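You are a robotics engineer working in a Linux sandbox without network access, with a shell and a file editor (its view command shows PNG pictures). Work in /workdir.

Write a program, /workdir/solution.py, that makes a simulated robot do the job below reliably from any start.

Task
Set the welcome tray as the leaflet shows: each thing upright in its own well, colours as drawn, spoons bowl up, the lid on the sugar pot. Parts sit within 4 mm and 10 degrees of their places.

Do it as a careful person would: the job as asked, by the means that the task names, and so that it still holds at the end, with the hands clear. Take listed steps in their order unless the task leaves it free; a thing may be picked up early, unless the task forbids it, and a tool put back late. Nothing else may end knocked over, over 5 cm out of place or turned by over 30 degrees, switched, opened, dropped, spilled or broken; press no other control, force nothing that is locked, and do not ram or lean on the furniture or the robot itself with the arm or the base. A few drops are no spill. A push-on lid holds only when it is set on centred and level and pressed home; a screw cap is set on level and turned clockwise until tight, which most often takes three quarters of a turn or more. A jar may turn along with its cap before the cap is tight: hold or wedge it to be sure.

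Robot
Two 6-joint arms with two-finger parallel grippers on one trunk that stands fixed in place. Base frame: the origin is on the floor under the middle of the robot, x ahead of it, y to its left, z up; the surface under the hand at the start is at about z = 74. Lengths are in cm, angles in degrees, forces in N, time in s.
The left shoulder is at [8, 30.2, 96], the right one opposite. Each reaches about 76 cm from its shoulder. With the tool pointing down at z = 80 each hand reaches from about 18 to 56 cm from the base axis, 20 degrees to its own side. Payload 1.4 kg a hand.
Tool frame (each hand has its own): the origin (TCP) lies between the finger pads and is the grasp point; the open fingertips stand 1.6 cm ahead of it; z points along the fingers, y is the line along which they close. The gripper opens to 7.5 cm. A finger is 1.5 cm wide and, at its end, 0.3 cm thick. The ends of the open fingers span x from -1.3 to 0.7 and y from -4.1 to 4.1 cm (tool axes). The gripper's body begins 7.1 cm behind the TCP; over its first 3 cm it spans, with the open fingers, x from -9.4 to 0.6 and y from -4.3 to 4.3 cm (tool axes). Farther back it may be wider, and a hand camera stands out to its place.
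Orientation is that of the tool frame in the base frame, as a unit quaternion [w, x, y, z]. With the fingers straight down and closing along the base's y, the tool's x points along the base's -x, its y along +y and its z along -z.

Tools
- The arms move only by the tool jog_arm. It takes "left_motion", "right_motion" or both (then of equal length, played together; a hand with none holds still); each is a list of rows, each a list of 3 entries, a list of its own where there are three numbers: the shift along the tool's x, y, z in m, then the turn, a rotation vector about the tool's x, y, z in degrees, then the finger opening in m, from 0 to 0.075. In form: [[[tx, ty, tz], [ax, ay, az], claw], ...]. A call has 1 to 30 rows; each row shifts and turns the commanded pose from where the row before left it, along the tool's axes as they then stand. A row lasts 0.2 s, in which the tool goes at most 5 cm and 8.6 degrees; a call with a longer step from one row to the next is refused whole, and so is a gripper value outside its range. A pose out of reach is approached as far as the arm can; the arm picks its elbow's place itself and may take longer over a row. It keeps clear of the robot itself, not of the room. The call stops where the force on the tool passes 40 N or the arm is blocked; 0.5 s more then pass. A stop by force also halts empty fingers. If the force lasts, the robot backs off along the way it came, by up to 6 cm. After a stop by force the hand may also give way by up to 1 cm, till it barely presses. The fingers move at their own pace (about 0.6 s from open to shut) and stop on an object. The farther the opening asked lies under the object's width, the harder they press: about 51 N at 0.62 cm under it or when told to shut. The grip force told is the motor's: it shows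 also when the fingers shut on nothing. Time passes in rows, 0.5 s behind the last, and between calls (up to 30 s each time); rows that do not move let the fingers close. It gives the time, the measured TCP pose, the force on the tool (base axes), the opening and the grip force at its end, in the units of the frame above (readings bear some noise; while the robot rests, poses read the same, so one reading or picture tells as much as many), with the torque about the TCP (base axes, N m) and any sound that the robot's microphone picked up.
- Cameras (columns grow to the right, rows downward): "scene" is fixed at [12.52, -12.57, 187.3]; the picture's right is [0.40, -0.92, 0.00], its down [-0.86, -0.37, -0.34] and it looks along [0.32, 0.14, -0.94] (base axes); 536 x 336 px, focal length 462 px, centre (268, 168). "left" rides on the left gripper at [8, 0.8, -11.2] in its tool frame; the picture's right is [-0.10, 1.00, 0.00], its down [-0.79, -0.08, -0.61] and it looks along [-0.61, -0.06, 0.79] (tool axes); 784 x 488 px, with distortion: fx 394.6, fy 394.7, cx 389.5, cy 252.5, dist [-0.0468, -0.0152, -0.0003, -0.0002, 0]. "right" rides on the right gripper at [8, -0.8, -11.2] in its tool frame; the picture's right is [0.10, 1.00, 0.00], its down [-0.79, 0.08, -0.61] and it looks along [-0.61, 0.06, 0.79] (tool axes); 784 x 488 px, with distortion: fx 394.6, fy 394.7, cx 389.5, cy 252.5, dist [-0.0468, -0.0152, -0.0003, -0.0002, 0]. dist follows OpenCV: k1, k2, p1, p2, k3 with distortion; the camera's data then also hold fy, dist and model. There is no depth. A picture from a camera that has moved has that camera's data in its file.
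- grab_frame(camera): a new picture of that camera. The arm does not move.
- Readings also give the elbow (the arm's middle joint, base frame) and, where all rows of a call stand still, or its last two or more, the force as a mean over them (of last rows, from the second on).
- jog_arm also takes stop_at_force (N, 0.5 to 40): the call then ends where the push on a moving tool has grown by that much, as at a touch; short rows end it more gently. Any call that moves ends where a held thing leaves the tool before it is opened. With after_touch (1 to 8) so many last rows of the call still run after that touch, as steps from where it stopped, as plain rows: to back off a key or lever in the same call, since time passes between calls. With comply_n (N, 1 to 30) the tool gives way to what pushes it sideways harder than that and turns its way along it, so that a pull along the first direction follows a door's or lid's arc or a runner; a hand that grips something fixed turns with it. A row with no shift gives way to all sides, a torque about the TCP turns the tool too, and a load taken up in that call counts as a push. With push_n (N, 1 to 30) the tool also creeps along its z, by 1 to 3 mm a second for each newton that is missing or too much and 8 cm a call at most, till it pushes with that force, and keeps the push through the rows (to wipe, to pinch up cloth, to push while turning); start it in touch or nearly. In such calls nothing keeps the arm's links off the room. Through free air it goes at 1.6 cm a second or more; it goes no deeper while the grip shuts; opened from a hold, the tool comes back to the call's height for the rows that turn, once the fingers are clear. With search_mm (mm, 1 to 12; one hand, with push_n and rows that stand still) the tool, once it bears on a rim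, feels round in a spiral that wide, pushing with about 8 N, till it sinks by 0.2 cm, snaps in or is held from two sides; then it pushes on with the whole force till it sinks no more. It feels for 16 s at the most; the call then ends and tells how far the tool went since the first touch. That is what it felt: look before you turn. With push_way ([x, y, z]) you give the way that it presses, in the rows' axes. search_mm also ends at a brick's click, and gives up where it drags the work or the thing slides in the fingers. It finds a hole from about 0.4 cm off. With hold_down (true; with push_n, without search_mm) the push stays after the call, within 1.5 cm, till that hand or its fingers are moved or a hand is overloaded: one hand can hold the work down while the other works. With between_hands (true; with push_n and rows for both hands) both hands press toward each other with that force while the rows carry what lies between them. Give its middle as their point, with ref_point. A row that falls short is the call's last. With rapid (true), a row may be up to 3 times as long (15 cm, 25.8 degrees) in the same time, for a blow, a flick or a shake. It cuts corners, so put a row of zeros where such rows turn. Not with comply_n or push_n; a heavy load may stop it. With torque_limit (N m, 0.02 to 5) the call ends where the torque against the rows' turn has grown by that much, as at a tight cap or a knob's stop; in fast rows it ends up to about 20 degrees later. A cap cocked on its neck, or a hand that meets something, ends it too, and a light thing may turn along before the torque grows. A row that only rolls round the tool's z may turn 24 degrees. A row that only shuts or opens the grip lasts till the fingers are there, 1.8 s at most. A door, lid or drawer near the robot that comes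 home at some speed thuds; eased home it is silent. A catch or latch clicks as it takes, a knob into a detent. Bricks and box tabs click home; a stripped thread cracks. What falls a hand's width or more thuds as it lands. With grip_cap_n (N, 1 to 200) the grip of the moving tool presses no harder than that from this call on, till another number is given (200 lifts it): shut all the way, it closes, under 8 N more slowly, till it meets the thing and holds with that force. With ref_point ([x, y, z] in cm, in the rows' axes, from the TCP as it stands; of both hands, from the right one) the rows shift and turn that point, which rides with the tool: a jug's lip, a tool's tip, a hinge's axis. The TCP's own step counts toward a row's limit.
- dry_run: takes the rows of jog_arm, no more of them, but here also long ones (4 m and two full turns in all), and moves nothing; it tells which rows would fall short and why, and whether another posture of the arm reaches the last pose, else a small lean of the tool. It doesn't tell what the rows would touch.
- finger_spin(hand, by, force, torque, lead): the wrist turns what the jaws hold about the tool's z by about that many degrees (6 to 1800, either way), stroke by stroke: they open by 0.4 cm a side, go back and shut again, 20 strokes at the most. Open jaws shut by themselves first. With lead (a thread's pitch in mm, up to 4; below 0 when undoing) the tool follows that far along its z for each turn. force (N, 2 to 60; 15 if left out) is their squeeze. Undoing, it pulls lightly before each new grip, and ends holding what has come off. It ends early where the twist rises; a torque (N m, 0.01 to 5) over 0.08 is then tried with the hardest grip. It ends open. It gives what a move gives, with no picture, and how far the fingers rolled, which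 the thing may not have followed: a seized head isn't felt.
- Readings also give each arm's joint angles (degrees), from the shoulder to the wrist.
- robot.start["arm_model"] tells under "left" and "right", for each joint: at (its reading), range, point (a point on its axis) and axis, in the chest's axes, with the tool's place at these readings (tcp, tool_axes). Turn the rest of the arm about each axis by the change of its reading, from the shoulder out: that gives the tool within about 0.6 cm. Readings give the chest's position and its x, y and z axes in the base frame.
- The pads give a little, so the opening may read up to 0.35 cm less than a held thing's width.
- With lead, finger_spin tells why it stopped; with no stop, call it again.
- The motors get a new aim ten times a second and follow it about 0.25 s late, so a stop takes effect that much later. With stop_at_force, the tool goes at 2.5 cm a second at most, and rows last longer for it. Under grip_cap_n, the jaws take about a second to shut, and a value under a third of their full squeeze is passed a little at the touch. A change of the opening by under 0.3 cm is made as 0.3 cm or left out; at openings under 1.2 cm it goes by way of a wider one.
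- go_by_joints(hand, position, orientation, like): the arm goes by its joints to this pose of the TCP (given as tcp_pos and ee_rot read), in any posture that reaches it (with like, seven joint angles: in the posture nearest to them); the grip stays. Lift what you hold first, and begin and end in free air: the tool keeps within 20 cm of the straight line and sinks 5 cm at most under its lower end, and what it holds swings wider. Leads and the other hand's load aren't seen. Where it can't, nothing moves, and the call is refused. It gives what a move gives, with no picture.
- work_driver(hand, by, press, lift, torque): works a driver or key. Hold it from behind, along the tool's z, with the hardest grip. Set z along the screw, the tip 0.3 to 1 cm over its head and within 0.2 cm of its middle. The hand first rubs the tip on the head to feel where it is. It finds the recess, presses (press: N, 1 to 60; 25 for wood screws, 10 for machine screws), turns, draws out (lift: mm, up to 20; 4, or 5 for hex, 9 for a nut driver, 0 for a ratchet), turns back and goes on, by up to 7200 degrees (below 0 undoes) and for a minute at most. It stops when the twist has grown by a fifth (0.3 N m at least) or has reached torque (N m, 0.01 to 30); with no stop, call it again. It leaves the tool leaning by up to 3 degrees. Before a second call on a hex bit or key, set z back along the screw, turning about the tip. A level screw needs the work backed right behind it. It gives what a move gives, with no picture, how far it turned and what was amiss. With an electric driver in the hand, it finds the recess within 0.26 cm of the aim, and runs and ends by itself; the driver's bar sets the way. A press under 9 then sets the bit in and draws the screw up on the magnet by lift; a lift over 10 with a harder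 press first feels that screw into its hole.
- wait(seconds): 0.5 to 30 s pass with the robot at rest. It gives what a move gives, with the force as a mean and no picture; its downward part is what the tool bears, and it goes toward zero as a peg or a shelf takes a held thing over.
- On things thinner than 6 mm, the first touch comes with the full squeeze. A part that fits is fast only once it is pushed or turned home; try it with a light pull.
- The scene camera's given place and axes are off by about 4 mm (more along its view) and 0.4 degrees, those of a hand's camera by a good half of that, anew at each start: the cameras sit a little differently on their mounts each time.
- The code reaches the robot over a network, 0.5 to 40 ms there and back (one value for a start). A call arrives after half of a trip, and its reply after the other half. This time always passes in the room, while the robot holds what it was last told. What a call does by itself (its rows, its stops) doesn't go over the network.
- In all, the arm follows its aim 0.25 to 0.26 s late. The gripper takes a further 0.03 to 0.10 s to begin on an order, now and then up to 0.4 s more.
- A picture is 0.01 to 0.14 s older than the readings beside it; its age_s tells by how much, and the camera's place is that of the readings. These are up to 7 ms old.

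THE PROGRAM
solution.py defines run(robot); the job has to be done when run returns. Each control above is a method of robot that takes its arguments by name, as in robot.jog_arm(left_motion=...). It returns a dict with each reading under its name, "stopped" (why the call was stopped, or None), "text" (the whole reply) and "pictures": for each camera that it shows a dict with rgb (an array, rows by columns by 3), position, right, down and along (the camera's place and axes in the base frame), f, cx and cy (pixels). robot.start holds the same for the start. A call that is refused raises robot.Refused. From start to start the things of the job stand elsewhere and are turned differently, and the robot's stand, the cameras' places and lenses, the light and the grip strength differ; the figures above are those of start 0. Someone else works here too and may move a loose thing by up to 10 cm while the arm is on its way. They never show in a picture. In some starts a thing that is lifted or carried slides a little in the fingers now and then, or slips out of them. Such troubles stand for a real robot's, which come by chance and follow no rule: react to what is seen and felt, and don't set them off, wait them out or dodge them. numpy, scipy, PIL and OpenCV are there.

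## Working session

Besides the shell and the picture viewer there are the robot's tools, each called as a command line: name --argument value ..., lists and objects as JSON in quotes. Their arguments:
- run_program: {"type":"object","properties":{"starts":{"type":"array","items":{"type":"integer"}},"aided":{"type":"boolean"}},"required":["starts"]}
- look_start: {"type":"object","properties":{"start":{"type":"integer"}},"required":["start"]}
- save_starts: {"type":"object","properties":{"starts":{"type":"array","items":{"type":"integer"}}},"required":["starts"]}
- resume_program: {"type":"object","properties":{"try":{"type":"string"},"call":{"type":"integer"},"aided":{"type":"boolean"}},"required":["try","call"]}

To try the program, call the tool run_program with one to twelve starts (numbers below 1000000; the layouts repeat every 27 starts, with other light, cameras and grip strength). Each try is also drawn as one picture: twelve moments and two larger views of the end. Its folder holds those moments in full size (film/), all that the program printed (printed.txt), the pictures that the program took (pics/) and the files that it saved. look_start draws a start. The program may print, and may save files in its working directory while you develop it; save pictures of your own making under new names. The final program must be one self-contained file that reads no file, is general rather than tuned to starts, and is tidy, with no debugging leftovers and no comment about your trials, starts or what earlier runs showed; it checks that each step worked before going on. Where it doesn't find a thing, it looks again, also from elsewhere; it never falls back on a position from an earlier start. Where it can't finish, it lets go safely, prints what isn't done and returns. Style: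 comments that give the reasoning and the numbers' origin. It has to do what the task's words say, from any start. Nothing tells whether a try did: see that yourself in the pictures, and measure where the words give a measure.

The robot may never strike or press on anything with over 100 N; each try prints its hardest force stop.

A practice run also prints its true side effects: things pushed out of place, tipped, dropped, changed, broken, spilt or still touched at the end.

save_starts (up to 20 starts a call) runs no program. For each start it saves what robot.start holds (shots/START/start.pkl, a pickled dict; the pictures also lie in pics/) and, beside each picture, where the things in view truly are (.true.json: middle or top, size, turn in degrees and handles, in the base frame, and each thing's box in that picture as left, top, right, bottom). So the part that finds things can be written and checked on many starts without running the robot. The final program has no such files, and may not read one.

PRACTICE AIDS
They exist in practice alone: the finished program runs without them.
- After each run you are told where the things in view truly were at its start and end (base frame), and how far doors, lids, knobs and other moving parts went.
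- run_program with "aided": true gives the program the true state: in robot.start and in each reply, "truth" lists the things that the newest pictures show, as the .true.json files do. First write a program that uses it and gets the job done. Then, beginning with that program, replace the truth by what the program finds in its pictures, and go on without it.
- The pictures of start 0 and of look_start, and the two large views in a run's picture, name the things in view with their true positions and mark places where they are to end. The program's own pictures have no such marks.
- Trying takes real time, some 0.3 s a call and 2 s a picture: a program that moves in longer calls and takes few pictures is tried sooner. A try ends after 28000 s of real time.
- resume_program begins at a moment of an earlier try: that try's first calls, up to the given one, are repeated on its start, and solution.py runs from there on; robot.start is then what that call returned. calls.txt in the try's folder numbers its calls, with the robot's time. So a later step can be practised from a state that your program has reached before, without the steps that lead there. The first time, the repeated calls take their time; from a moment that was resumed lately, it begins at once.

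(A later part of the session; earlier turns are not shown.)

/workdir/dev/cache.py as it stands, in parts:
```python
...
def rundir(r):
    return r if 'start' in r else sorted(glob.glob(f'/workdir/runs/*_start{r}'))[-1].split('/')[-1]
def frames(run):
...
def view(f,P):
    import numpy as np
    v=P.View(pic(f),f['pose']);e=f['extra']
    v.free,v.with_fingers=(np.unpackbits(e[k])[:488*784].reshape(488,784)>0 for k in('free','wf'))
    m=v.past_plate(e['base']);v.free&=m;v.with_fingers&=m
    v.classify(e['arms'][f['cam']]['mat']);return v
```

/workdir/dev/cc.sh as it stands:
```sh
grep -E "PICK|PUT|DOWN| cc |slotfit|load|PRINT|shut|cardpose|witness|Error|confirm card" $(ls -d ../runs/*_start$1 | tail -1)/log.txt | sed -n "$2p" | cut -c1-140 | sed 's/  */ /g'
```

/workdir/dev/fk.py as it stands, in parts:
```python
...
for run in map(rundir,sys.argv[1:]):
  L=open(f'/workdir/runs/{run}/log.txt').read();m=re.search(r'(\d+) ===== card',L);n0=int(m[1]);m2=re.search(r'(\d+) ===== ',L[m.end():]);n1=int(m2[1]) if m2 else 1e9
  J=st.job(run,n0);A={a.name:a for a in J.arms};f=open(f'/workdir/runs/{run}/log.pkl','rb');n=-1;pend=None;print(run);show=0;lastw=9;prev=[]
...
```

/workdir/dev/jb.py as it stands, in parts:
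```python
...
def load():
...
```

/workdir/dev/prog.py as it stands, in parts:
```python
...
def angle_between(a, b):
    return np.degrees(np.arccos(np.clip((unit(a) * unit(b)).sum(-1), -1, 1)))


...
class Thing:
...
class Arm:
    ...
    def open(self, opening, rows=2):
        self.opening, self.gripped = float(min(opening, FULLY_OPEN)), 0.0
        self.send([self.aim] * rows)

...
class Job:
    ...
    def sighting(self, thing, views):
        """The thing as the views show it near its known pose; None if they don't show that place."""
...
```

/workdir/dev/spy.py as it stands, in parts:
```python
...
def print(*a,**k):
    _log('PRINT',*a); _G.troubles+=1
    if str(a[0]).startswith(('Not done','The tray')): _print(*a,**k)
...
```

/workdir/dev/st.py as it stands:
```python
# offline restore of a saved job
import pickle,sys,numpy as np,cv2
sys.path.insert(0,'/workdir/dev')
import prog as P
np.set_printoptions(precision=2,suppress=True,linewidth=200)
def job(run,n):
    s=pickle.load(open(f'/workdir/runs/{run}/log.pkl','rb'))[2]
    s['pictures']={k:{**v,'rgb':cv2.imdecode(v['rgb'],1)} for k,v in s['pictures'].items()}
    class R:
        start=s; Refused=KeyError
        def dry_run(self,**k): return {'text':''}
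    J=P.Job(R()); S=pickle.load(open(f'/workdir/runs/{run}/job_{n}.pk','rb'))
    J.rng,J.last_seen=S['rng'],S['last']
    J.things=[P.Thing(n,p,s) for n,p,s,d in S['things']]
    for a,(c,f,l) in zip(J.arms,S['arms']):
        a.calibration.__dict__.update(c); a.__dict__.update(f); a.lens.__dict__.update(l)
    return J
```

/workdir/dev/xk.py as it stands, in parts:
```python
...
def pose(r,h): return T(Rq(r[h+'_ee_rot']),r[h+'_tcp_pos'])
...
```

```bash
cd /workdir/dev; cat cache.py; cat ../src/40_things.py | sed -n 1,430p
```

```text
# cache.py RUN: per-picture cache of a run (png-encoded) for quick access
import sys,pickle,os,glob,cv2
def rundir(r):
    return r if 'start' in r else sorted(glob.glob(f'/workdir/runs/*_start{r}'))[-1].split('/')[-1]
def frames(run):
    run=rundir(run);p=f'/workdir/data/r{run}.pkl'
    if os.path.exists(p): return pickle.load(open(p,'rb'))
    f=open(f'/workdir/runs/{run}/log.pkl','rb');out={};last=None
    while True:
        try: name,kw,r=pickle.load(f)
        except Exception: break
        if name=='grab_frame': pic=list(r['pictures'].values())[0];tr=r.get('truth');cam=kw['camera']
        if name in('jog_arm','start'): last=r
        if name=='note' and kw['kind']=='state':
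            if kw['pose'] is not None: out[kw['pic']]=dict(pose=kw['pose'],truth=tr,cam=cam,pic=pic,first=kw['things'],extra=kw.get('extra'),width=last[cam+'_width'])
            if kw['pic'] in out: out[kw['pic']]['things']=kw['things']
    return out
def pic(f): return {**f['pic'],'rgb':cv2.imdecode(f['pic']['rgb'],1)}
def view(f,P):
    import numpy as np
    v=P.View(pic(f),f['pose']);e=f['extra']
    v.free,v.with_fingers=(np.unpackbits(e[k])[:488*784].reshape(488,784)>0 for k in('free','wf'))
    m=v.past_plate(e['base']);v.free&=m;v.with_fingers&=m
    v.classify(e['arms'][f['cam']]['mat']);return v


# ------------------------------------------------------------------------ finding and measuring

FIXED = [(solid, np.eye(4), -0.1) for solid in FURNITURE]
PLAIN = 0.6             # the share of an outline that chance edges don't make up


def lowered(kind, poses):
    """The poses moved up or down until the thing just touches the ground."""
    points = apply(poses, kind.bumpers)
    return shift(z=(ground_height(points) - points[..., 2]).max(-1)) @ poses


def support(kind, poses, views, count):
    """The evidence for each pose, summed over its silhouettes, and their area; both in square cm."""
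    points = apply(poses, kind.points[:count]).astype(np.float32)
    areas = kind.areas[:count] * (SKIN / count)
    exposed = points[..., 2] > ground_height(points, TOPS) - 0.1
    total = area = 0
    for view in views:
        sight = view.eye - apply(poses[0], kind.middle)
        own = unit(sight) @ poses[:, :3, :3]
        weight = np.maximum(own @ areas.T, 0) * kind.bare[(own @ SIGHTS.T).argmax(1), :count] * exposed
        weight *= min(30 / np.linalg.norm(sight), 1)
        codes = lookup(view.codes, view.project(points))
        total = total + (EVIDENCE[kind.colours[:count], codes] * weight).sum(1)
        area = area + ((codes != BLANK) * weight).sum(1)
    return total, area


def best_views(views, centre, size, most, least=0.3):
    """The views that show most of a ball, and the `least` share of it, from near by and from different sides."""
    ball = centre + size * grid(*[(-0.6, 0, 0.6)] * 3)
    sights = np.array([view.eye - centre for view in views])
    merit = np.array([np.mean(lookup(view.codes, view.project(ball)) != BLANK) for view in views])
    merit = merit * (merit > least) / np.maximum(np.linalg.norm(sights, axis=1), 20) ** 2
    chosen = []
    while len(chosen) < most and merit.max() > 0:
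        k = merit.argmax()
        chosen.append(views[k])
        merit *= np.clip(angle_between(sights, sights[k]) / 30 + 0.2, 0, 1)
        merit[k] = 0
    return chosen


def search_pose(kind, spot, views, rng):
    """The pose near a spot that the colours support best: a random search for each way of lying."""
    def placed(xy, spin):
        return lowered(kind, shift(xy[:, 0], xy[:, 1]) @ spin @ shift(*-kind.middle))

    results = []
    for rest in kind.rests[not kind.stands:]:
        turns = kind.symmetry > 0 or abs(rest[2, 2]) < 0.9
        count = 500 if turns else 80
        xy = spot[:2] + rng.normal(0, 0.4 * kind.size, (count, 2))
        spin = turn(Z, rng.uniform(0, 360, count)) @ rest
        order = np.argsort(-support(kind, placed(xy, spin), views, 80)[0])[:12]
        xy, spin = xy[order], spin[order]
        for scale in (1, 0.6, 0.35, 0.2):
            parent = np.arange(120) % len(xy)
            moves = scale * (np.arange(120) >= len(xy))
            xy = xy[parent] + rng.normal(0, 0.6, (120, 2)) * moves[:, None]
            flips = 180 * (rng.random(120) < 0.25 * (moves > 0))
            spin = turn(Z, turns * (rng.normal(0, 25, 120) * moves + flips)) @ spin[parent]
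            poses = placed(xy, spin)
            scores = support(kind, poses, views, int(110 / scale))[0]
            order = np.argsort(-scores)[:int(2 + 6 * scale)]
            xy, spin = xy[order], spin[order]
        results.append(poses[order[0]])
        # Astride an edge of the mat, the tray or a well a thing leans, by up to some 25 degrees.
        around = np.c_[xy[0] + 0.8 * kind.size * grid((-1, 1), (-1, 1)), np.zeros(4)]
        if inside(xy[0], TRAY) or np.ptp(ground_height(around)) > 0:
            for scale in (1, 0.7, 0.45, 0.3, 0.2):
                parent = np.arange(200) % len(xy)
                moves = scale * (np.arange(200) >= len(xy))[:, None]
                xy = xy[parent] + rng.normal(0, 0.5, (200, 2)) * moves
                wobble = np.tile(np.eye(4), (200, 1, 1))
                wobble[:, :3, :3] = Rotation.from_rotvec(rng.normal(0, 14, (200, 3)) * moves, degrees=True).as_matrix()
                spin = wobble @ spin[parent]
                poses = placed(xy, spin)
                order = np.argsort(-support(kind, poses, views, int(110 / scale))[0])[:5]
                xy, spin = xy[order], spin[order]
            results.append(poses[order[0]])
    return np.array(results)


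def outline(kind, pose, view, blockers):
    """Visible points on the silhouettes of a thing's solids: place, direction along, outward, colour."""
    parts = []
    for solid in kind.outlined:
        corners = apply(pose, solid.corners)
        local = (corners - view.eye) @ view.pose[:3, :3]
        flat = (local[:, :2] / np.maximum(local[:, 2:], 0.1)).astype(np.float32)
        ring = corners[cv2.convexHull(flat * 400, returnPoints=False)[:, 0]]
        sides = np.roll(ring, -1, 0) - ring
        lengths = np.linalg.norm(np.cross(sides, unit(ring - view.eye)), axis=1) + 1e-9
        ends = np.cumsum(lengths)
        pitch = local[:, 2].mean() / 110          # some 3.5 pixels
        marks = np.arange(pitch / 2, ends[-1], pitch)
        k = np.searchsorted(ends, marks)
        points = ring[k] + sides[k] * (1 - (ends[k] - marks) / lengths[k])[:, None]
        outward = unit(np.cross(sides[k], points - view.eye))
        outward *= np.sign(((points - corners.mean(0)) * outward).sum(1))[:, None]
        seen = view.sees(points, [(s, pose, 0.02) for s in kind.solids if s is not solid] + blockers)
        parts.append([a[seen] for a in (points, unit(sides[k]), outward, np.full(len(k), COLOURS.index(solid.colour)))])
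    return [np.concatenate(column) for column in zip(*parts)]


def outline_edges(kind, pose, view, blockers, span):
    """Seeks a thing's outline in a view: the misses in pixels, their derivative and their weights."""
    points, along, outward, colours = outline(kind, pose, view, blockers)
    if len(points) < 8:
        return np.zeros(0), np.zeros((0, 6)), np.zeros(0)

    def strength(change, spots, across):
        """An edge counts for more where the thing's colour lies inside it and not outside."""
        inner, outer = (view.evidence(colours[:, None], spots + k * across[:, None]) for k in (-2, 2.5))
        return np.linalg.norm(change, axis=-1) * np.clip(0.5 + 0.3 * inner - 0.25 * outer, 0.15, 1)

    found, across, weight = view.edges(points, along, outward, span, strength)
    return *view.linearise(points, apply(pose, kind.middle), found, across), weight


def fit_outline(kind, guess, doubt, views, blockers, reach=0.5):
    """Fits a pose to the edges within `reach` cm of its outline in the views.

    `doubt` is the covariance of the guess, about the thing's middle.  Gives the pose, its
    covariance and the share of the visible outline that lies on an edge.
    """
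    centred = start = guess @ shift(*kind.middle)
    firm = inv(doubt)
    blockers = [b for b in blockers if b[2] < 0 or np.linalg.norm(b[1][:2, 3] - guess[:2, 3]) < 22]
    scale = [view.lens.focal[0] / np.linalg.norm(view.eye - start[:3, 3]) for view in views]
    for width in narrowing(np.clip(reach * max(scale), 3, 22)) + [2.5]:
        information, pull, hits = firm.copy(), firm @ between(centred, start), []
        for view, pixels_per_cm in zip(views, scale):
            span = max(width * pixels_per_cm / max(scale), 2.5)
            miss, slope, weight = outline_edges(kind, centred @ shift(*-kind.middle), view, blockers, span)
            w = robust(miss, weight, span)
            # Blur and rounded edges may shift a whole outline in or out, by half a pixel or so.
            swell = slope.T @ w / (w.sum() + 1 / 0.5 ** 2)
            information += slope.T * w @ slope - np.outer(swell, slope.T @ w)
            pull -= slope.T * w @ miss - swell * (w @ miss)
            hits.append((abs(miss) < 1.3) * np.minimum(weight * 5, 1))
        centred = nudge(centred, np.linalg.solve(information, pull))
    # A near view has many more points than a far one, but should not outvote it.
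    votes = [min(len(h), 50) for h in hits]
    share = sum(vote * h.mean() for vote, h in zip(votes, hits) if vote) / max(sum(votes), 30)
    return centred @ shift(*-kind.middle), inv(information), share


def levelled(kind, pose):
    """The pose set flat on the ground in the nearest way of lying, and by what angle it was turned."""
    options = []
    for rest in kind.rests:
        up = rest[2, :3]                  # the thing's own direction that points up when it lies so
        here = pose[2, :3]
        for k in range(kind.symmetry or 1):
            spin = 360 * k / kind.symmetry if kind.symmetry else np.degrees(np.arctan2(here[1], here[0]) - np.arctan2(up[1], up[0]))
            options.append(pose[:3, :3] @ turn(Z, spin)[:3, :3] @ up)
    up = max(options, key=lambda u: u[2])
    angle = angle_between(up, Z)
    centred = nudge(pose @ shift(*kind.middle), np.r_[0, 0, 0, unit(np.cross(up, Z)) * angle])
    return lowered(kind, centred @ shift(*-kind.middle)), angle


RESTING = spread((1, 1, 0.03), (0.2, 0.2, 15))
LID_DISC = 0.85 * Z
LID_ASKEW = shift(0.9, 0, 0.55) @ turn(Y, -22)       # from its seat, with one edge dipped into the pot


def downhill(kind, pose):
    """If the thing stands so near a step in the ground that it may lean, the direction of that; else zero."""
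    points = np.concatenate([apply(pose, kind.bumpers) + d for d in grid((-0.4, 0.4), (-0.4, 0.4), [0])])
    heights = ground_height(points)
    return unit((heights.mean() - heights) @ points * (1, 1, 0)) if np.ptp(heights) > 0 else np.zeros(3)


def measure(kind, guess, views, blockers, reach=0.5):
    """The pose of a thing at rest, and the share of its outline that fits."""
    pose, _, share = fit_outline(kind, guess, spread(0.6, 10), views, blockers, reach)
    flat, angle = levelled(kind, pose)
    leans = downhill(kind, pose).any()
    if angle < (8 if leans else 25):
        flat, _, flat_share = fit_outline(kind, flat, RESTING, views, blockers, 0.3)
        if angle < 3 or flat_share > share - (0.04 if leans else 0.4):
            return flat, flat_share
    return pose, share


def best_heading(kind, pose, views, known):
    """A cup's pose turned to where its handle shows beside it; the glossy wall itself tells little.

    Before or behind the cup the handle gives no evidence, so a `known` heading has a start of 1 square cm.
    """
    angles = np.arange(-180, 180, 4)
    poses = pose @ turn(Z, angles)
    scores = support(HANDLE, poses, [view.without([(kind.solids[0], pose, 0.15)]) for view in views], 400)[0]
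    return poses[(sum(np.roll(scores, k) for k in (-1, 0, 0, 1)) / 4 + known * np.exp(-(angles / 20) ** 2)).argmax()]


def end_for_end(kind, pose):
    return pose @ shift(*kind.middle) @ turn(Y, 180) @ shift(*-kind.middle)


def lid_contrast(pose, views):
    """At how many more places round a lying jar its lid is brighter than its foot than the other way round."""
    ring = turn(Z, np.arange(0, 360, 10))[:, :3, 0] * 2
    ends = apply(pose, np.array([ring + 3.95 * Z, ring + 0.45 * Z]))
    votes = 0
    for view in views:
        pixels = view.project(ends)
        seen = (angle_between(ring @ pose[:3, :3].T, view.eye - ends[0]) < 60) & (lookup(view.codes, pixels) != BLANK).all(0)
        lid, foot = lookup(view.rgb.max(-1), pixels).astype(float)
        votes += np.sign(lid - foot)[seen].sum()
    return votes


def dot_contrast(kind, pose, views, blockers):
    """The evidence for a carton's dot being where this pose has it: 1 for each plain sight, -0.4 for each plain miss."""
    votes = 0
    for disc, view in itertools.product(kind.outlined[1:], views):
        ring = apply(pose, disc.corners[:32])
        centre = ring.mean(0)
        inner, outer = (centre + scale * (ring - centre) for scale in (0.5, 1.4))
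        seen = view.sees(inner, blockers + [(kind.hull, pose, 0)]) & view.sees(outer, blockers)
        if seen.sum() > 12:
            # White is paler than any of the cartons, in shade as in light.
            colours = [sample(view.rgb, view.project(points[None, seen]))[0] + 5.0 for points in (inner, outer)]
            within, around = (np.median(rgb.min(1) / rgb.max(1)) for rgb in colours)
            radius = np.linalg.norm(view.project(ring) - view.project(centre), axis=1).min()
            votes += np.interp(within - around, (0.04, 0.24), (-0.4, 1)) * np.interp(radius, (1, 5), (0, 1)) * seen.mean()
    return votes


def border_contrast(poses, view):
    """For each pose of the card, how plainly its printed border is darker than the paper on both sides."""
    square = grid([0], *[np.linspace(-1, 1, 10)] * 2)
    square = square[abs(square).max(1) == 1]
    face = 0.1 * X * np.sign((view.eye - poses[0, :3, 3]) @ poses[0, :3, 0]) + 5.25 * Z
    pixels = [view.project(apply(poses, face + square * (0, 4.1 + off, 4.85 + off))) for off in (-0.22, 0, 0.22)]
    inner, line, outer = (lookup(view.rgb.mean(-1), p) for p in pixels)
    return (np.clip((np.minimum(inner, outer) - line) / (line + 10), 0, 0.15) * lookup(view.free, pixels[1])).sum(1)


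def seats_near(name, point, reach):
    return [seat for seat, (pose, _) in SEATS.items() if sort_of(seat) == name and np.linalg.norm(pose[:2, 3] - point[:2]) < reach]


def settle(name, guess, views, blockers, reach, known):
    """The thing as the views show it near a guess, with how well its outline and its colours fit."""
    kind = KINDS[name]
    thing = Thing(name, guess)
    if name == "cup":
        thing.pose = best_heading(kind, measure(kind, guess, views, blockers, reach)[0], views, known)
    thing.pose, thing.share = measure(kind, thing.pose, views, blockers, reach)
    # A carton goes into its well on its head, too, but is not seated then.
    on_head = kind.dotted and guess[2, 2] < -0.9
    if on_head:
        thing.pose = end_for_end(kind, thing.pose)
    for seat in seats_near(name, guess[:3, 3], 1.8) if guess[2, 2] > 0.9 or on_head else ():
        heading = np.degrees(np.arctan2(*(inv(SEATS[seat][0]) @ thing.pose)[1::-1, 0]))
        if kind.symmetry and name != "cup":
            heading = 180 * round(heading / 180) * kind.stands
        # The play of a well is 1 mm; a flat thing leans in its slot, by 3.3 degrees or so.
        carry = lever(kind.middle)
        doubt = carry @ spread(0.12, (1.2, 1.2, 3) if kind.stands else 3) @ carry.T
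        starts = SEATS[seat][0] @ turn(Y, np.array([0] if kind.stands else [0, 3.3, -3.3])) @ turn(Z, heading)
        pose, _, share = max((fit_outline(kind, start, doubt, views, blockers, 0.4) for start in starts), key=lambda fit: fit[2])
        # A thing that is caught on the rim is higher by half the well's depth, or both leans and is higher.
        off = thing.centre - apply(pose, kind.middle)
        alike = np.linalg.norm(off[:2]) < 0.5 and off[2] < (0.35 if angle_between(thing.pose[:3, 2], Z) < 8 else 0.1)
        if share > thing.share - 0.12 or alike or not (kind.stands or thing.share > 0.75):
            thing.pose, thing.share, thing.seat = pose, share, seat
    if on_head:
        thing.pose, thing.seat = end_for_end(kind, thing.pose), None
    (thing.evidence,), (thing.shown,) = support(kind, thing.pose[None], views, SKIN)
    return thing


def examine(name, guess, views, blockers, reach=0.5, known=False):
    """As `settle`, but jars and cartons are also tried end for end, which their outlines hardly tell."""
    def flipped():
        return settle(name, end_for_end(thing.kind, thing.pose), views, blockers, reach, known)

    thing = settle(name, guess, views, blockers, reach, known)
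    if "jam" in name and thing.pose[2, 2] < 0.7 and lid_contrast(thing.pose, views) < 0:
        return flipped()
    if thing.kind.dotted and (dots := dot_contrast(thing.kind, thing.pose, views, blockers)) < 0.5:
        other = flipped()
        # What was known before counts for something, and so does standing upright.
        if dot_contrast(thing.kind, other.pose, views, blockers) > dots + 0.3 * known + 0.3 * thing.pose[2, 2]:
            return other
    return thing


def reconsider(thing, views, blockers):
    """A thing that doesn't plainly stand, in whichever way of leaning or lying fits clearly better.

    Colours hardly tell a squat thing's ends from its sides, so all attitudes are tried on its outline.
    """
    def merit(other):
        # Things stand more often than they lie, and seldom on their heads.
        return other.share + other.colour / 2 + np.interp(other.pose[2, 2], (-1, 0, 1), (-0.25, 0, 0.05)) + 0.05 * (other is thing)

    kind, stands, guesses = thing.kind, thing.pose[2, 2] > 0.7, []
    if thing.name == "lid" and thing.share < 0.8:
        # Its disc looks much the same whichever way it leans; only the small knob tells.
        spin = turn(Z, np.arange(0, 360, 45))
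        leaning = [*shift(*apply(thing.pose, LID_DISC)) @ spin @ turn(Y, 28) @ shift(*-LID_DISC)]
        if seats_near("lid", thing.centre, 3):
            leaning += [*SEATS["lid"][0] @ spin @ LID_ASKEW]
        fits = [fit_outline(kind, pose, spread(0.6, 10), views, blockers, 0.8) for pose in leaning]
        guesses.append(max(fits, key=lambda fit: fit[2])[0])
    way = downhill(kind, thing.pose)
    if not thing.seat and stands and thing.share < 0.75 and way.any():
        # It is the top that was seen best, so that stays where it is.
        top = levelled(kind, thing.pose)[0] @ shift(z=kind.height)
        guesses += [lowered(kind, nudge(top, np.r_[0, 0, 0, angle * np.cross(Z, way)]) @ shift(z=-kind.height)) for angle in (14, 23)]
    if not (thing.seat or kind.symmetry or stands and thing.share > 0.55):
        attitudes = [np.eye(4), *turn(Z, np.arange(0, 360, 30)) @ kind.rests[1], *kind.rests[2:]]
        poses = lowered(kind, shift(*thing.centre) @ attitudes @ shift(*-kind.middle))
        fits = [fit_outline(kind, pose, RESTING, views, blockers, 0.6) for pose in poses]
        guesses += [pose for pose, _, share in fits[:1] + sorted(fits[1:], key=lambda fit: -fit[2])[:4] if share > 0.45]
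    return max([thing] + [examine(thing.name, pose, views, blockers, known=True) for pose in guesses], key=merit)


def identify(name, spot, views, blockers, rng):
    """The likeliest pose of a named thing near a spot, as a Thing with its merit; None if it isn't there."""
    kind = KINDS[name]
    poses = search_pose(kind, spot, views, rng)
    total, area = support(kind, poses, views, SKIN)
    guesses = list(poses[(total > 0.8 * total.max()) & (total > 0.15 * (area + 5))])
    best = None
    for guess in guesses + [SEATS[seat][0] for seat in seats_near(name, spot, 4)]:
        thing = examine(name, guess, views, blockers)
        # Things stand far more often than they lie, and lie far more often than they stand on their heads.
        thing.merit = thing.evidence / len(views) * (0.5 + thing.share) * np.interp(thing.pose[2, 2], (-1, 0, 0.8), (0.75, 0.92, 1))
        plain = thing.colour > 0.1 and thing.share > (0.25 if kind.stands else PLAIN)
        if plain and inside(thing.centre, TABLE) and (not best or thing.merit > best.merit):
            best = thing
    return best


class Thing:
    def __init__(self, name, pose, seat=None):
        self.name, self.kind, self.pose = name, KINDS[name], pose
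        self.seat = seat                  # the well or slot in which it stands
        self.doubted = False              # whether it has had to be looked at from elsewhere
        self.share = 0.0                  # of its outline that lies on edges
        self.evidence = self.shown = 0.0  # for its colours, and the area that they were seen on

    @property
    def colour(self):
        return self.evidence / (self.shown + 4)

    @property
    def centre(self):
        return apply(self.pose, self.kind.middle)

    def blockers(self, grow=0.1):
        return [(solid, self.pose, grow) for solid in self.kind.solids]

    def prisms(self):
        """For each solid the circle or the rectangle round its plan, whichever is smaller."""
        for solid in self.kind.solids:
            corners = apply(self.pose, solid.corners)
            plan, top = corners[:, :2].astype(np.float32), corners[:, 2].max()
            middle, radius = cv2.minEnclosingCircle(plan)
            centre, (a, b), heading = cv2.minAreaRect(plan)
            yield (*middle, 0, 0, 0, radius, top) if np.pi * radius ** 2 < a * b else (*centre, heading, a / 2, b / 2, 0, top)


def find_things(missing, views, known, rng):
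    """Looks in the views for the named things, apart from the known ones; gives those it finds."""
    missing, found = list(missing), []
    xs, ys = (np.arange(low, high, 0.6) for low, high in TABLE)
    voxels = grid(xs, ys, (0.7, 1.9, 3.1, 4.3))
    voxels[:, 2] += ground_height(voxels, TOPS)
    pixels = [view.project(voxels).astype(np.float32) for view in views]
    for _ in range(3):
        others = [b for thing in known + found for b in thing.blockers(0.15)]
        rest = [view.without(others) for view in views]
        codes = np.array([lookup(view.codes, p) for view, p in zip(rest, pixels)])
        sightings = (codes != BLANK).sum(0)
        spots = []
        for name in dict.fromkeys(missing):
            colours = np.unique(KINDS[name].colours[:8])
            # A point inside a thing shows one of its colours in every picture.
            heat = (EVIDENCE[colours].max(0)[codes].sum(0) / (sightings + 1)).reshape(len(xs), len(ys), -1)
            heat = cv2.GaussianBlur(np.maximum(heat, 0).sum(-1).astype(np.float32), None, 1.3)
            peaks = np.argwhere((heat == cv2.dilate(heat, np.ones((7, 7)))) & (heat > 0.12))
            peaks = sorted(peaks, key=lambda p: -heat[tuple(p)])[:missing.count(name) + 3]
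            spots += [(name, np.array([xs[i], ys[j], MAT_Z + 2])) for i, j in peaks]
        offers = []
        for name, spot in spots:
            shown = best_views(rest, spot, 3, 6)
            offers.append(identify(name, spot, shown, others + FIXED, rng) if len(shown) >= 2 else None)
        # Of the offers for one place the one that explains most wins; of the places, the clearest.
        winners = []
        for thing in sorted(filter(None, offers), key=lambda t: -t.merit):
            if not any(overlap(thing, other) for other in known + found + winners):
                winners.append(thing)
        before = len(found)
        for thing in sorted(winners, key=lambda t: -t.colour * t.share):
            if thing.name in missing:
                found.append(thing)
                missing.remove(thing.name)
        if not missing or len(found) == before:
            break
    for k, thing in enumerate(found):
        others = [b for other in known + found if other is not thing for b in other.blockers()]
        shown = best_views([view.without(others) for view in views], thing.centre, thing.kind.size, 6)
        if shown:
            found[k] = reconsider(examine(thing.name, thing.pose, shown, others + FIXED), shown, others + FIXED)
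    return found


def overlap(a, b):
    """Whether two things reach into each other by more than the pictures' errors explain."""
    if np.linalg.norm(a.centre - b.centre) > a.kind.size + b.kind.size:
        return False
    for first, second in ((a, b), (b, a)):
        points = apply(inv(second.pose) @ first.pose, np.vstack([first.kind.bumpers, first.kind.middle]))
        if (second.kind.hull.depth(points) > 0.5).any():
            return True
    return False
```

```bash
cd /workdir/dev; export OMP_NUM_THREADS=1; grep -H "confirm" ../runs/04[0-9]*/log.txt ../runs/05[0-2]*/log.txt | grep -E "(None|False) [a-z]" | sed 's/..\/runs\///; s/\/log.txt//' | cut -c1-150; awk '$1>=398 && $1<=410' ../runs/052_start24/log.txt | grep " pic "; cat cl2.py
```

```text
040_start19:1188   confirm spoon None spoon 1 c-0.06 s0.52 d0.06 [ -0.31 -11.43  80.92] err[ 0.04  0.   -0.08] tilt 3/2
043_start1:1232   confirm spoon None spoon 1 c-0.41 s0.63 d0.13 [ -0.4  -11.39  81.  ] err[-0.05  0.04  0.  ] tilt 2/1
044_start10:  86   confirm card None card 2 c0.06 s0.53 d0.13 [  9.07 -36.75  80.85] 
044_start10:1025   confirm spoon None spoon 1 c-0.47 s0.71 d0.08 [ -0.16 -11.34  81.01] err[-0.01  0.09  0.01] tilt 5/5
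044_start16:1467   confirm spoon None spoon 1 c-0.26 s0.63 d0.09 [ -0.12 -11.37  80.95] err[ 0.03  0.06 -0.05] tilt 5/5
044_start20:1370   confirm spoon None spoon 2 c-0.11 s0.53 d0.09 [ -0.17 -15.4   80.99] err[ 0.68 -3.97 -0.01] tilt 4/5
044_start20:1370   confirm card None card c0.01 s0.46 d0.05 [10.6   1.98 81.06] 
052_start22:1327   confirm spoon None spoon 1 c-0.16 s0.61 d0.13 [ -0.45 -11.39  81.07] err[-0.1   0.04  0.07] tilt 1/2
 401   pic 89 right 179/0.82 d0.04,0.09
 404   pic 90 right 211/0.89 d0.03,0.11
 407   pic 91 right 285/0.82 d0.02,0.08
 410   pic 92 right 124/0.74 d0.04,0.04
# cl2.py RUN first_pics...: replay of check_load, overlays before (cyan) and after (magenta)
import sys,numpy as np,cv2,vz
import prog as P
from lr import *
np.set_printoptions(precision=2,suppress=True,linewidth=200)
run=sys.argv[1];want=[int(a) for a in sys.argv[2:]];ims=[];lab=[]
for w,fs,k in cases(run):
    if k not in want: continue
    J,a=setup(w,fs);b=a.tool@a.hold;r=J.check_load(a);print(k,r,f's{a.load.share:.2f}',P.between(b,a.load.pose),error(a.load,fs))
    V,bl=J.view_load(a)
    for v in V:
        c=a.load.centre;u=v.project(c);n=480;R=1.6*a.load.kind.size*v.lens.focal[0]/((c-v.eye)@v.pose[:3,2]);kk=n/2/R;o=np.array([n/2,n/2])
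        im=cv2.warpAffine(v.rgb,np.array([[kk,0,o[0]-kk*u[0]],[0,kk,o[1]-kk*u[1]]]),(n,n),flags=cv2.INTER_CUBIC)
        im=np.clip((im/255.)**.7*255,0,255).astype(np.uint8)
        for pose,col in((b,(0,255,255)),(a.load.pose,(255,0,255))):
            for p in (v.project(P.outline(a.load.kind,pose,v,bl)[0])-u)*kk+o: cv2.circle(im,tuple(int(round(x)) for x in p),1,col,-1)
        ims.append(im[::-1,::-1]);lab.append(str(k))
vz.mont(ims,min(4,len(ims)),labels=lab)
```

```bash
cd /workdir/dev; export OMP_NUM_THREADS=1; cat > sv.py <<'EOF'
# sv.py RUN pic_from pic_to: sighting of all seated things in those views
import sys,numpy as np
from st import *
import prog as P, cache
run=sys.argv[1];a,b=map(int,sys.argv[2:4]);F=cache.frames(run)
V=[cache.view(F[k],P) for k in range(a,b+1) if k in F]
import glob
J=job(cache.rundir(run),sorted(int(p.split('_')[-1][:-3]) for p in glob.glob(f'/workdir/runs/{cache.rundir(run)}/job_*.pk'))[0])
J.things=[P.Thing(n,p,s) for n,p,s in F[b]['first']]
for t in J.things:
    if t.seat:
        s=J.sighting(t,V)
        print(t.seat,None if not s else f'seat {s.seat} s{s.share:.2f} c{s.colour:.2f} shown {s.shown/t.kind.size**2:.1f} d{np.linalg.norm(s.centre-t.centre):.2f} tilt {P.angle_between(s.pose[:3,2],P.Z):.0f}')
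EOF
python sv.py 052_start24 89 92; grep -n " pic " ../runs/052_start24/log.txt | awk '$2>=469 && $2<=510' | head -20
```

```text
spoon 3 seat spoon 3 s0.75 c-0.12 shown 0.7 d0.23 tilt 2
spoon 4 seat spoon 4 s0.91 c0.10 shown 0.6 d0.02 tilt 1
card 2 seat card 2 s0.72 c0.14 shown 1.3 d0.37 tilt 3
shortbread 1 seat None s0.28 c-0.02 shown 2.1 d0.05 tilt 180
shortbread 2 seat None s0.54 c0.13 shown 2.1 d0.03 tilt 180
green tea None
yellow tea seat yellow tea s0.95 c0.80 shown 2.4 d0.06 tilt 0
blue tea None
386: 472   pic 100 right 91/0.63 d0.06,0.07 98/0.68 d0.09,0.12
387: 475   pic 101 right 129/0.74 d0.05,0.10
388: 478   pic 102 right 138/0.80 d0.01,0.05
389: 481   pic 103 right 48/0.68 d0.03,0.05 53/0.76 d0.11,0.10
395: 486   pic 104 right 84/0.58 d0.08,0.05 132/0.93 d0.16,0.14
397: 489   pic 105 right 72/0.83 d0.03,0.02
406: 499   pic 106 right 205/0.85 d0.04,0.09
407: 502   pic 107 right 104/0.74 d0.02,0.05
408: 505   pic 108 right 344/0.88 d0.03,0.07
409: 508   pic 109 right 62/0.56 d0.01,0.01 62/0.56 d0.06,0.03 64/0.58 d0.06,0.14
```

```bash
cd /workdir/dev; export OMP_NUM_THREADS=1; cat rec.py; grep -l "fell short" ../runs/*/log.txt; cat > /tmp/t.py <<'EOF'
import pickle,sys,re,glob,collections
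import subprocess
for p in subprocess.getoutput('grep -l "fell short" /workdir/runs/0[2-5]*/log.txt').split():
    N=[int(l.split()[0]) for l in open(p) if 'PRINT' in l and 'fell short' in l]
    f=open(p.replace('log.txt','log.pkl'),'rb');n=-1
    while n<max(N):
        try: name,kw,r=pickle.load(f)
        except Exception: break
        if name=='note': continue
        n+=1
        if n in N: print(p[14:25],n,name,r.get('stopped'),repr(r['text'][:260]))
EOF
python /tmp/t.py
```

```text
import pickle as _pk, time as _tm
class Rec:
    """dev: logs every call"""
    def __init__(s, robot):
        s.r=robot; s.start=robot.start; s.Refused=robot.Refused; s.f=open('log.pkl','wb'); s.n=0
        s.dump(('start',{},robot.start)); s.truth=robot.start.get('truth')
    def dump(s,e):
        name,kw,r=e
        r=dict(r)
        if r.get('pictures'):
            r['pictures']={k:{**p,'rgb':cv2.imencode('.png',np.ascontiguousarray(p['rgb']),[cv2.IMWRITE_PNG_COMPRESSION,1])[1]} for k,p in r['pictures'].items()}
        _pk.dump((name,kw,r),s.f); s.f.flush()
    def note(s,name,**kw): s.dump(('note',dict(kind=name,**kw),{}))
    def __getattr__(s,name):
        f=getattr(s.r,name)
        def g(**kw):
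            r=f(**kw); s.n+=1; s.dump((name,kw,r))
            if r.get('truth'): s.truth=r['truth']
            return r
        return g
../runs/025_start2/log.txt
../runs/030_start8/log.txt
../runs/033_start14/log.txt
../runs/038_start15/log.txt
../runs/038_start18/log.txt
../runs/044_start11/log.txt
../runs/052_start24/log.txt
025_start2/ 153 jog_arm None 't: 258.2\nleft_tcp_pos: [48.54, 2.09, 85.58]\nleft_ee_rot: [0.115, 0.686, 0.707, -0.128]\nleft_contact_force: [-4.2, 2.4, -4.1]\nleft_moment: [0.16, -0.02, 0.01]\nleft_width: 3.82\nleft_finger_force: 0.0\nleft_joint angles: [31.6, 56.0, 0.0, 49.5, 64.6, 72.9, -55.1]\n'
025_start2/ 161 jog_arm None 't: 268.5\nleft_tcp_pos: [49.37, 21.83, 88.17]\nleft_ee_rot: [0.317, 0.368, 0.863, -0.141]\nleft_contact_force: [0.7, -0.9, 1.2]\nleft_moment: [0.03, 0.04, 0.01]\nleft_width: 4.22\nleft_finger_force: 0.1\nleft_joint angles: [3.9, 21.4, 0.0, 107.3, 19.3, 63.5, -34.7]\nl'
033_start14 137 jog_arm None 't: 228.7\nleft_tcp_pos: [53.74, 1.49, 84.98]\nleft_ee_rot: [0.233, 0.651, 0.677, -0.25]\nleft_contact_force: [-1.4, 0.8, 0.9]\nleft_moment: [0.0, 0.02, 0.01]\nleft_width: 2.11\nleft_finger_force: 17.0\nleft_joint angles: [23.8, 61.0, 0.0, 45.6, 55.4, 53.7, -58.0]\nlef'
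038_start15 991 jog_arm None 't: 1395.5\nleft_tcp_pos: [18.66, -13.78, 93.67]\nleft_ee_rot: [0.088, -0.123, 0.989, -0.006]\nleft_contact_force: [0.6, 1.1, -1.2]\nleft_moment: [-0.04, -0.03, -0.02]\nleft_width: 7.48\nleft_finger_force: 0.0\nleft_joint angles: [72.0, 41.9, 0.0, 56.1, 79.4, 99.7, 85'
038_start18 497 jog_arm None 't: 744.8\nleft_tcp_pos: [39.21, -3.65, 99.93]\nleft_ee_rot: [0.353, -0.433, 0.823, -0.1]\nleft_contact_force: [0.8, 1.8, -2.7]\nleft_moment: [-0.05, -0.01, -0.04]\nleft_width: 7.51\nleft_finger_force: 0.0\nleft_joint angles: [53.8, 23.3, 0.0, 78.4, 57.4, 128.5, 102.0'
038_start18 803 jog_arm None 't: 1169.0\nleft_tcp_pos: [25.32, 52.93, 98.77]\nleft_ee_rot: [0.1, -0.425, 0.899, 0.045]\nleft_contact_force: [0.4, 0.9, 0.4]\nleft_moment: [0.01, -0.02, 0.06]\nleft_width: 7.48\nleft_finger_force: 0.0\nleft_joint angles: [-50.0, 4.0, 0.0, 97.8, 65.6, 89.8, 0.5]\nleft'
038_start18 804 jog_arm None 't: 1170.5\nleft_tcp_pos: [25.33, 52.91, 98.78]\nleft_ee_rot: [0.1, -0.425, 0.899, 0.045]\nleft_contact_force: [0.3, 0.7, 0.2]\nleft_moment: [0.0, 0.01, 0.0]\nleft_width: 7.48\nleft_finger_force: 0.0\nleft_joint angles: [-50.1, 4.0, 0.0, 97.8, 65.6, 89.8, 0.5]\nleft_el'
038_start18 807 jog_arm None 't: 1175.4\nleft_tcp_pos: [25.33, 52.91, 98.78]\nleft_ee_rot: [0.1, -0.425, 0.899, 0.045]\nleft_contact_force: [0.5, -0.1, 0.8]\nleft_moment: [0.03, -0.01, -0.01]\nleft_width: 7.48\nleft_finger_force: 0.0\nleft_joint angles: [-50.1, 4.0, 0.0, 97.8, 65.6, 89.8, 0.5]\nle'
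038_start18 1086 jog_arm None 't: 1656.1\nleft_tcp_pos: [38.14, 1.77, 88.22]\nleft_ee_rot: [0.03, 0.858, 0.514, 0.002]\nleft_contact_force: [0.0, -0.3, -0.9]\nleft_moment: [0.05, -0.06, 0.01]\nleft_width: 4.59\nleft_finger_force: 0.1\nleft_joint angles: [46.7, 36.9, 0.0, 77.8, 62.0, 89.4, -71.5]\nl'
044_start11 1111 jog_arm None 't: 1634.6\nleft_tcp_pos: [24.55, 52.71, 98.95]\nleft_ee_rot: [0.076, -0.394, 0.914, 0.063]\nleft_contact_force: [0.5, 0.9, -0.4]\nleft_moment: [-0.01, -0.01, 0.0]\nleft_width: 7.5\nleft_finger_force: 0.1\nleft_joint angles: [-48.9, 3.9, 0.0, 97.5, 67.5, 92.7, -2.5]\nl'
052_start24 394 jog_arm None 't: 589.9\nleft_tcp_pos: [24.74, 51.41, 98.54]\nleft_ee_rot: [0.078, -0.458, 0.885, 0.023]\nleft_contact_force: [0.6, 0.0, 0.4]\nleft_moment: [0.02, 0.02, 0.05]\nleft_width: 7.49\nleft_finger_force: 0.1\nleft_joint angles: [-50.1, 3.6, 0.0, 98.7, 68.3, 89.0, 4.7]\nleft'
052_start24 395 jog_arm None 't: 591.4\nleft_tcp_pos: [24.74, 51.41, 98.54]\nleft_ee_rot: [0.078, -0.458, 0.885, 0.023]\nleft_contact_force: [-0.1, -0.2, -0.1]\nleft_moment: [0.03, 0.0, 0.03]\nleft_width: 7.49\nleft_finger_force: 0.2\nleft_joint angles: [-50.1, 3.6, 0.0, 98.7, 68.3, 89.0, 4.7]\nle'
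052_start24 619 jog_arm None 't: 929.8\nleft_tcp_pos: [25.07, 51.39, 98.59]\nleft_ee_rot: [0.081, -0.455, 0.887, 0.017]\nleft_contact_force: [1.5, 1.1, 0.3]\nleft_moment: [0.0, 0.01, -0.04]\nleft_width: 7.49\nleft_finger_force: 0.1\nleft_joint angles: [-50.0, 4.1, 0.0, 98.2, 68.4, 88.3, 4.5]\nleft'
052_start24 710 jog_arm None 't: 1072.7\nleft_tcp_pos: [25.0, 51.57, 98.57]\nleft_ee_rot: [0.079, -0.46, 0.884, 0.026]\nleft_contact_force: [1.1, 0.4, -0.3]\nleft_moment: [0.04, -0.01, 0.05]\nleft_width: 7.49\nleft_finger_force: 0.1\nleft_joint angles: [-49.8, 4.1, 0.0, 98.2, 68.2, 89.4, 5.2]\nlef'
052_start24 799 jog_arm None 't: 1207.1\nleft_tcp_pos: [24.93, 51.49, 98.3]\nleft_ee_rot: [0.08, -0.461, 0.884, 0.02]\nleft_contact_force: [1.5, 0.6, 0.4]\nleft_moment: [0.01, -0.01, 0.02]\nleft_width: 7.49\nleft_finger_force: 0.0\nleft_joint angles: [-50.2, 3.9, 0.0, 99.0, 67.7, 88.7, 5.1]\nleft_'
052_start24 888 jog_arm None 't: 1340.2\nleft_tcp_pos: [24.93, 51.37, 98.58]\nleft_ee_rot: [0.081, -0.46, 0.884, 0.02]\nleft_contact_force: [1.8, 1.3, 0.9]\nleft_moment: [0.01, -0.02, 0.02]\nleft_width: 7.49\nleft_finger_force: 0.0\nleft_joint angles: [-50.1, 3.7, 0.0, 98.6, 68.2, 88.5, 5.1]\nleft'
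```

```bash
cd /workdir/dev; export OMP_NUM_THREADS=1; sed -i "s/repr(r\['text'\]\[:260\])/[l for l in r['text'].split('\\\\n') if not l.startswith(('left_','right_','t:','chest'))],[k for k in r if not k.startswith(('left_','right_'))]/" /tmp/t.py; python /tmp/t.py | cut -c1-330; grep -B3 -A8 "fell short" ../runs/044_start11/log.txt ../runs/038_start18/log.txt | cut -d/ -f3- | cut -c1-170 | grep -v " pic " | head -70
```

```text
025_start2/ 153 jog_arm None ["left joints allow a turn about the tool's z of: [60.0, -180.0]"] ['stopped', 'text', 't', "left joints allow a turn about the tool's z of", 'chest position', 'chest axes', 'truth', 'pictures']
025_start2/ 161 jog_arm None ["left joints allow a turn about the tool's z of: [80.0, -160.0]"] ['stopped', 'text', 't', "left joints allow a turn about the tool's z of", 'chest position', 'chest axes', 'truth', 'pictures']
033_start14 137 jog_arm None ['right hand out of reach, approached as far as the arm can: row 21 (row 21: the arm would meet the other arm; short by 1.5 cm and 0.0 degrees)', "right joints allow a turn about the tool's z of: [140.0, 0.0]"] ['stopped', 'text', 't', 'right hand out of reach, approached as far as the arm can', "rig
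038_start15 991 jog_arm None ["left joints allow a turn about the tool's z of: [40.0, -30.0]"] ['stopped', 'text', 't', "left joints allow a turn about the tool's z of", 'chest position', 'chest axes', 'truth', 'pictures']
038_start18 497 jog_arm None ['left hand out of reach, approached as far as the arm can: row 3 (row 3: the arm would meet the other arm; short by 0.6 cm and 0.0 degrees)', "left joints allow a turn about the tool's z of: [0.0, -10.0]"] ['stopped', 'text', 't', 'left hand out of reach, approached as far as the arm can', "left joi
038_start18 803 jog_arm None ["right joints allow a turn about the tool's z of: [110.0, -120.0]", 'heard: thud'] ['stopped', 'text', 't', "right joints allow a turn about the tool's z of", 'chest position', 'chest axes', 'heard', 'truth', 'pictures']
038_start18 804 jog_arm None ["right joints allow a turn about the tool's z of: [110.0, -120.0]"] ['stopped', 'text', 't', "right joints allow a turn about the tool's z of", 'chest position', 'chest axes', 'truth', 'pictures']
038_start18 807 jog_arm None ["right joints allow a turn about the tool's z of: [110.0, -120.0]"] ['stopped', 'text', 't', "right joints allow a turn about the tool's z of", 'chest position', 'chest axes', 'truth', 'pictures']
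038_start18 1086 jog_arm None ["left joints allow a turn about the tool's z of: [40.0, -200.0]"] ['stopped', 'text', 't', "left joints allow a turn about the tool's z of", 'chest position', 'chest axes', 'truth', 'pictures']
044_start11 1111 jog_arm None ["right joints allow a turn about the tool's z of: [60.0, -200.0]"] ['stopped', 'text', 't', "right joints allow a turn about the tool's z of", 'chest position', 'chest axes', 'truth', 'pictures']
052_start24 394 jog_arm None ["right joints allow a turn about the tool's z of: [130.0, -100.0]"] ['stopped', 'text', 't', "right joints allow a turn about the tool's z of", 'chest position', 'chest axes', 'truth', 'pictures']
052_start24 395 jog_arm None ["right joints allow a turn about the tool's z of: [130.0, -100.0]"] ['stopped', 'text', 't', "right joints allow a turn about the tool's z of", 'chest position', 'chest axes', 'truth', 'pictures']
052_start24 619 jog_arm None ["right joints allow a turn about the tool's z of: [200.0, -40.0]"] ['stopped', 'text', 't', "right joints allow a turn about the tool's z of", 'chest position', 'chest axes', 'truth', 'pictures']
052_start24 710 jog_arm None ["right joints allow a turn about the tool's z of: [130.0, -110.0]"] ['stopped', 'text', 't', "right joints allow a turn about the tool's z of", 'chest position', 'chest axes', 'truth', 'pictures']
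052_start24 799 jog_arm None ["right joints allow a turn about the tool's z of: [130.0, -110.0]"] ['stopped', 'text', 't', "right joints allow a turn about the tool's z of", 'chest position', 'chest axes', 'truth', 'pictures']
052_start24 888 jog_arm None ["right joints allow a turn about the tool's z of: [130.0, -110.0]"] ['stopped', 'text', 't', "right joints allow a turn about the tool's z of", 'chest position', 'chest axes', 'truth', 'pictures']
044_start11/log.txt-1109    glide [ 1.02 -0.38 -2.31] miss [-1.02  0.38  2.31] 0.5 
044_start11/log.txt-1110    glide [ 1.02 -0.38 -2.31] miss [-1.04  0.34  2.31] 0.5 
044_start11/log.txt-1110 PRINT cup 2: the fingers met something at the cup
044_start11/log.txt:1111 PRINT the right arm fell short
044_start11/log.txt-1111 SEARCH ['cup']
044_start11/log.txt-1123 SEARCHED, missing []
044_start11/log.txt-1124   REFUSED right [-33.31  -3.34  70.38   4.02 -12.62  86.23] [-22.7  -25.07  79.19]
044_start11/log.txt-1126 PICK cup right [-22.52 -25.44  78.22] lean 5 w5.7 site [0.  0.  4.4] [ -31.   -8.   73.    8.   11. -107.]
--
038_start18/log.txt- 495   confirm card True card c0.03 s0.91 d0.11 [10.59  1.95 81.1 ] 
038_start18/log.txt: 497 PRINT card: the left arm fell short
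038_start18/log.txt- 498   REFUSED left [50.    3.88  8.38 67.74  0.    0.  ] [-28.05  64.65  98.41]
038_start18/log.txt- 502 ===== red jam cpu 102
038_start18/log.txt- 504 PICK red jam left [-7.12 22.11 77.41] lean 24 w4.0 site [0.  0.  3.8] [-28.  36.  13.  18.   0.  -1.]
038_start18/log.txt- 507   confirm red jam True  c0.76 s0.65 d0.06  err[-0.02  0.02 -0.  ] tilt 0/0
038_start18/log.txt- 510   confirm red jam True  c0.80 s0.76 d0.04  err[-0.05  0.03 -0.  ] tilt 0/0
038_start18/log.txt- 511    glide [-0.12  0.05 -0.66] miss [-0.05 -0.01  0.01] 0.2 
--
038_start18/log.txt- 799    glide [-0.08  0.02 -0.08] miss [-0.06 -0.04 -0.15] 0.3 
038_start18/log.txt- 800   shut (40.0,) 2.05 38.3
038_start18/log.txt- 801    glide [0. 0. 3.] miss [-0.15 -0.02 -2.75] 0.8 [  8.99 -27.54  75.9 ]
038_start18/log.txt: 803 PRINT the right arm fell short
038_start18/log.txt: 804 PRINT spoon 2: the right arm fell short
038_start18/log.txt- 805    glide [ 0.  0. -1.] miss [0.   0.02 0.93] 0.2 [ -4.95 -21.85  76.54]
038_start18/log.txt: 807 PRINT the right arm fell short
038_start18/log.txt- 807 SEARCH ['spoon']
038_start18/log.txt- 819   confirm teal capsule False  c-0.37 s0.24 d0.13  err[ 7.98 -8.57  0.  ] tilt 0/0
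038_start18/log.txt- 819   confirm cup False  c-0.44 s0.19 d0.35  err[10.25  4.27  0.13] tilt 25/0
038_start18/log.txt- 819   confirm cup False  c-0.77 s0.00 d0.04  err[11.22 -9.55  0.04] tilt 0/0
--
038_start18/log.txt-1081  DOWN None [2.52 1.92 2.29]
038_start18/log.txt-1083 PRINT gold capsule 1: no way to set the gold capsule down
038_start18/log.txt-1084    glide [ 0.  0. -1.] miss [-0.01  0.12  0.92] 0.2 [-14.09  15.64  77.41]
038_start18/log.txt:1086 PRINT the left arm fell short
038_start18/log.txt-1086 SEARCH ['spoon', 'gold capsule', 'cup', 'cup']
038_start18/log.txt-1098   confirm teal capsule True  c0.43 s0.93 d0.14  err[ 0.03 -0.03 -0.05] tilt 4/0
038_start18/log.txt-1098   confirm teal capsule True  c0.81 s0.93 d0.22  err[ 0.11  0.1  -0.08] tilt 4/0
038_start18/log.txt-1098   confirm gold capsule True  c0.36 s0.73 d0.34  err[-0.51  0.05 -1.2 ] tilt 0/0
```

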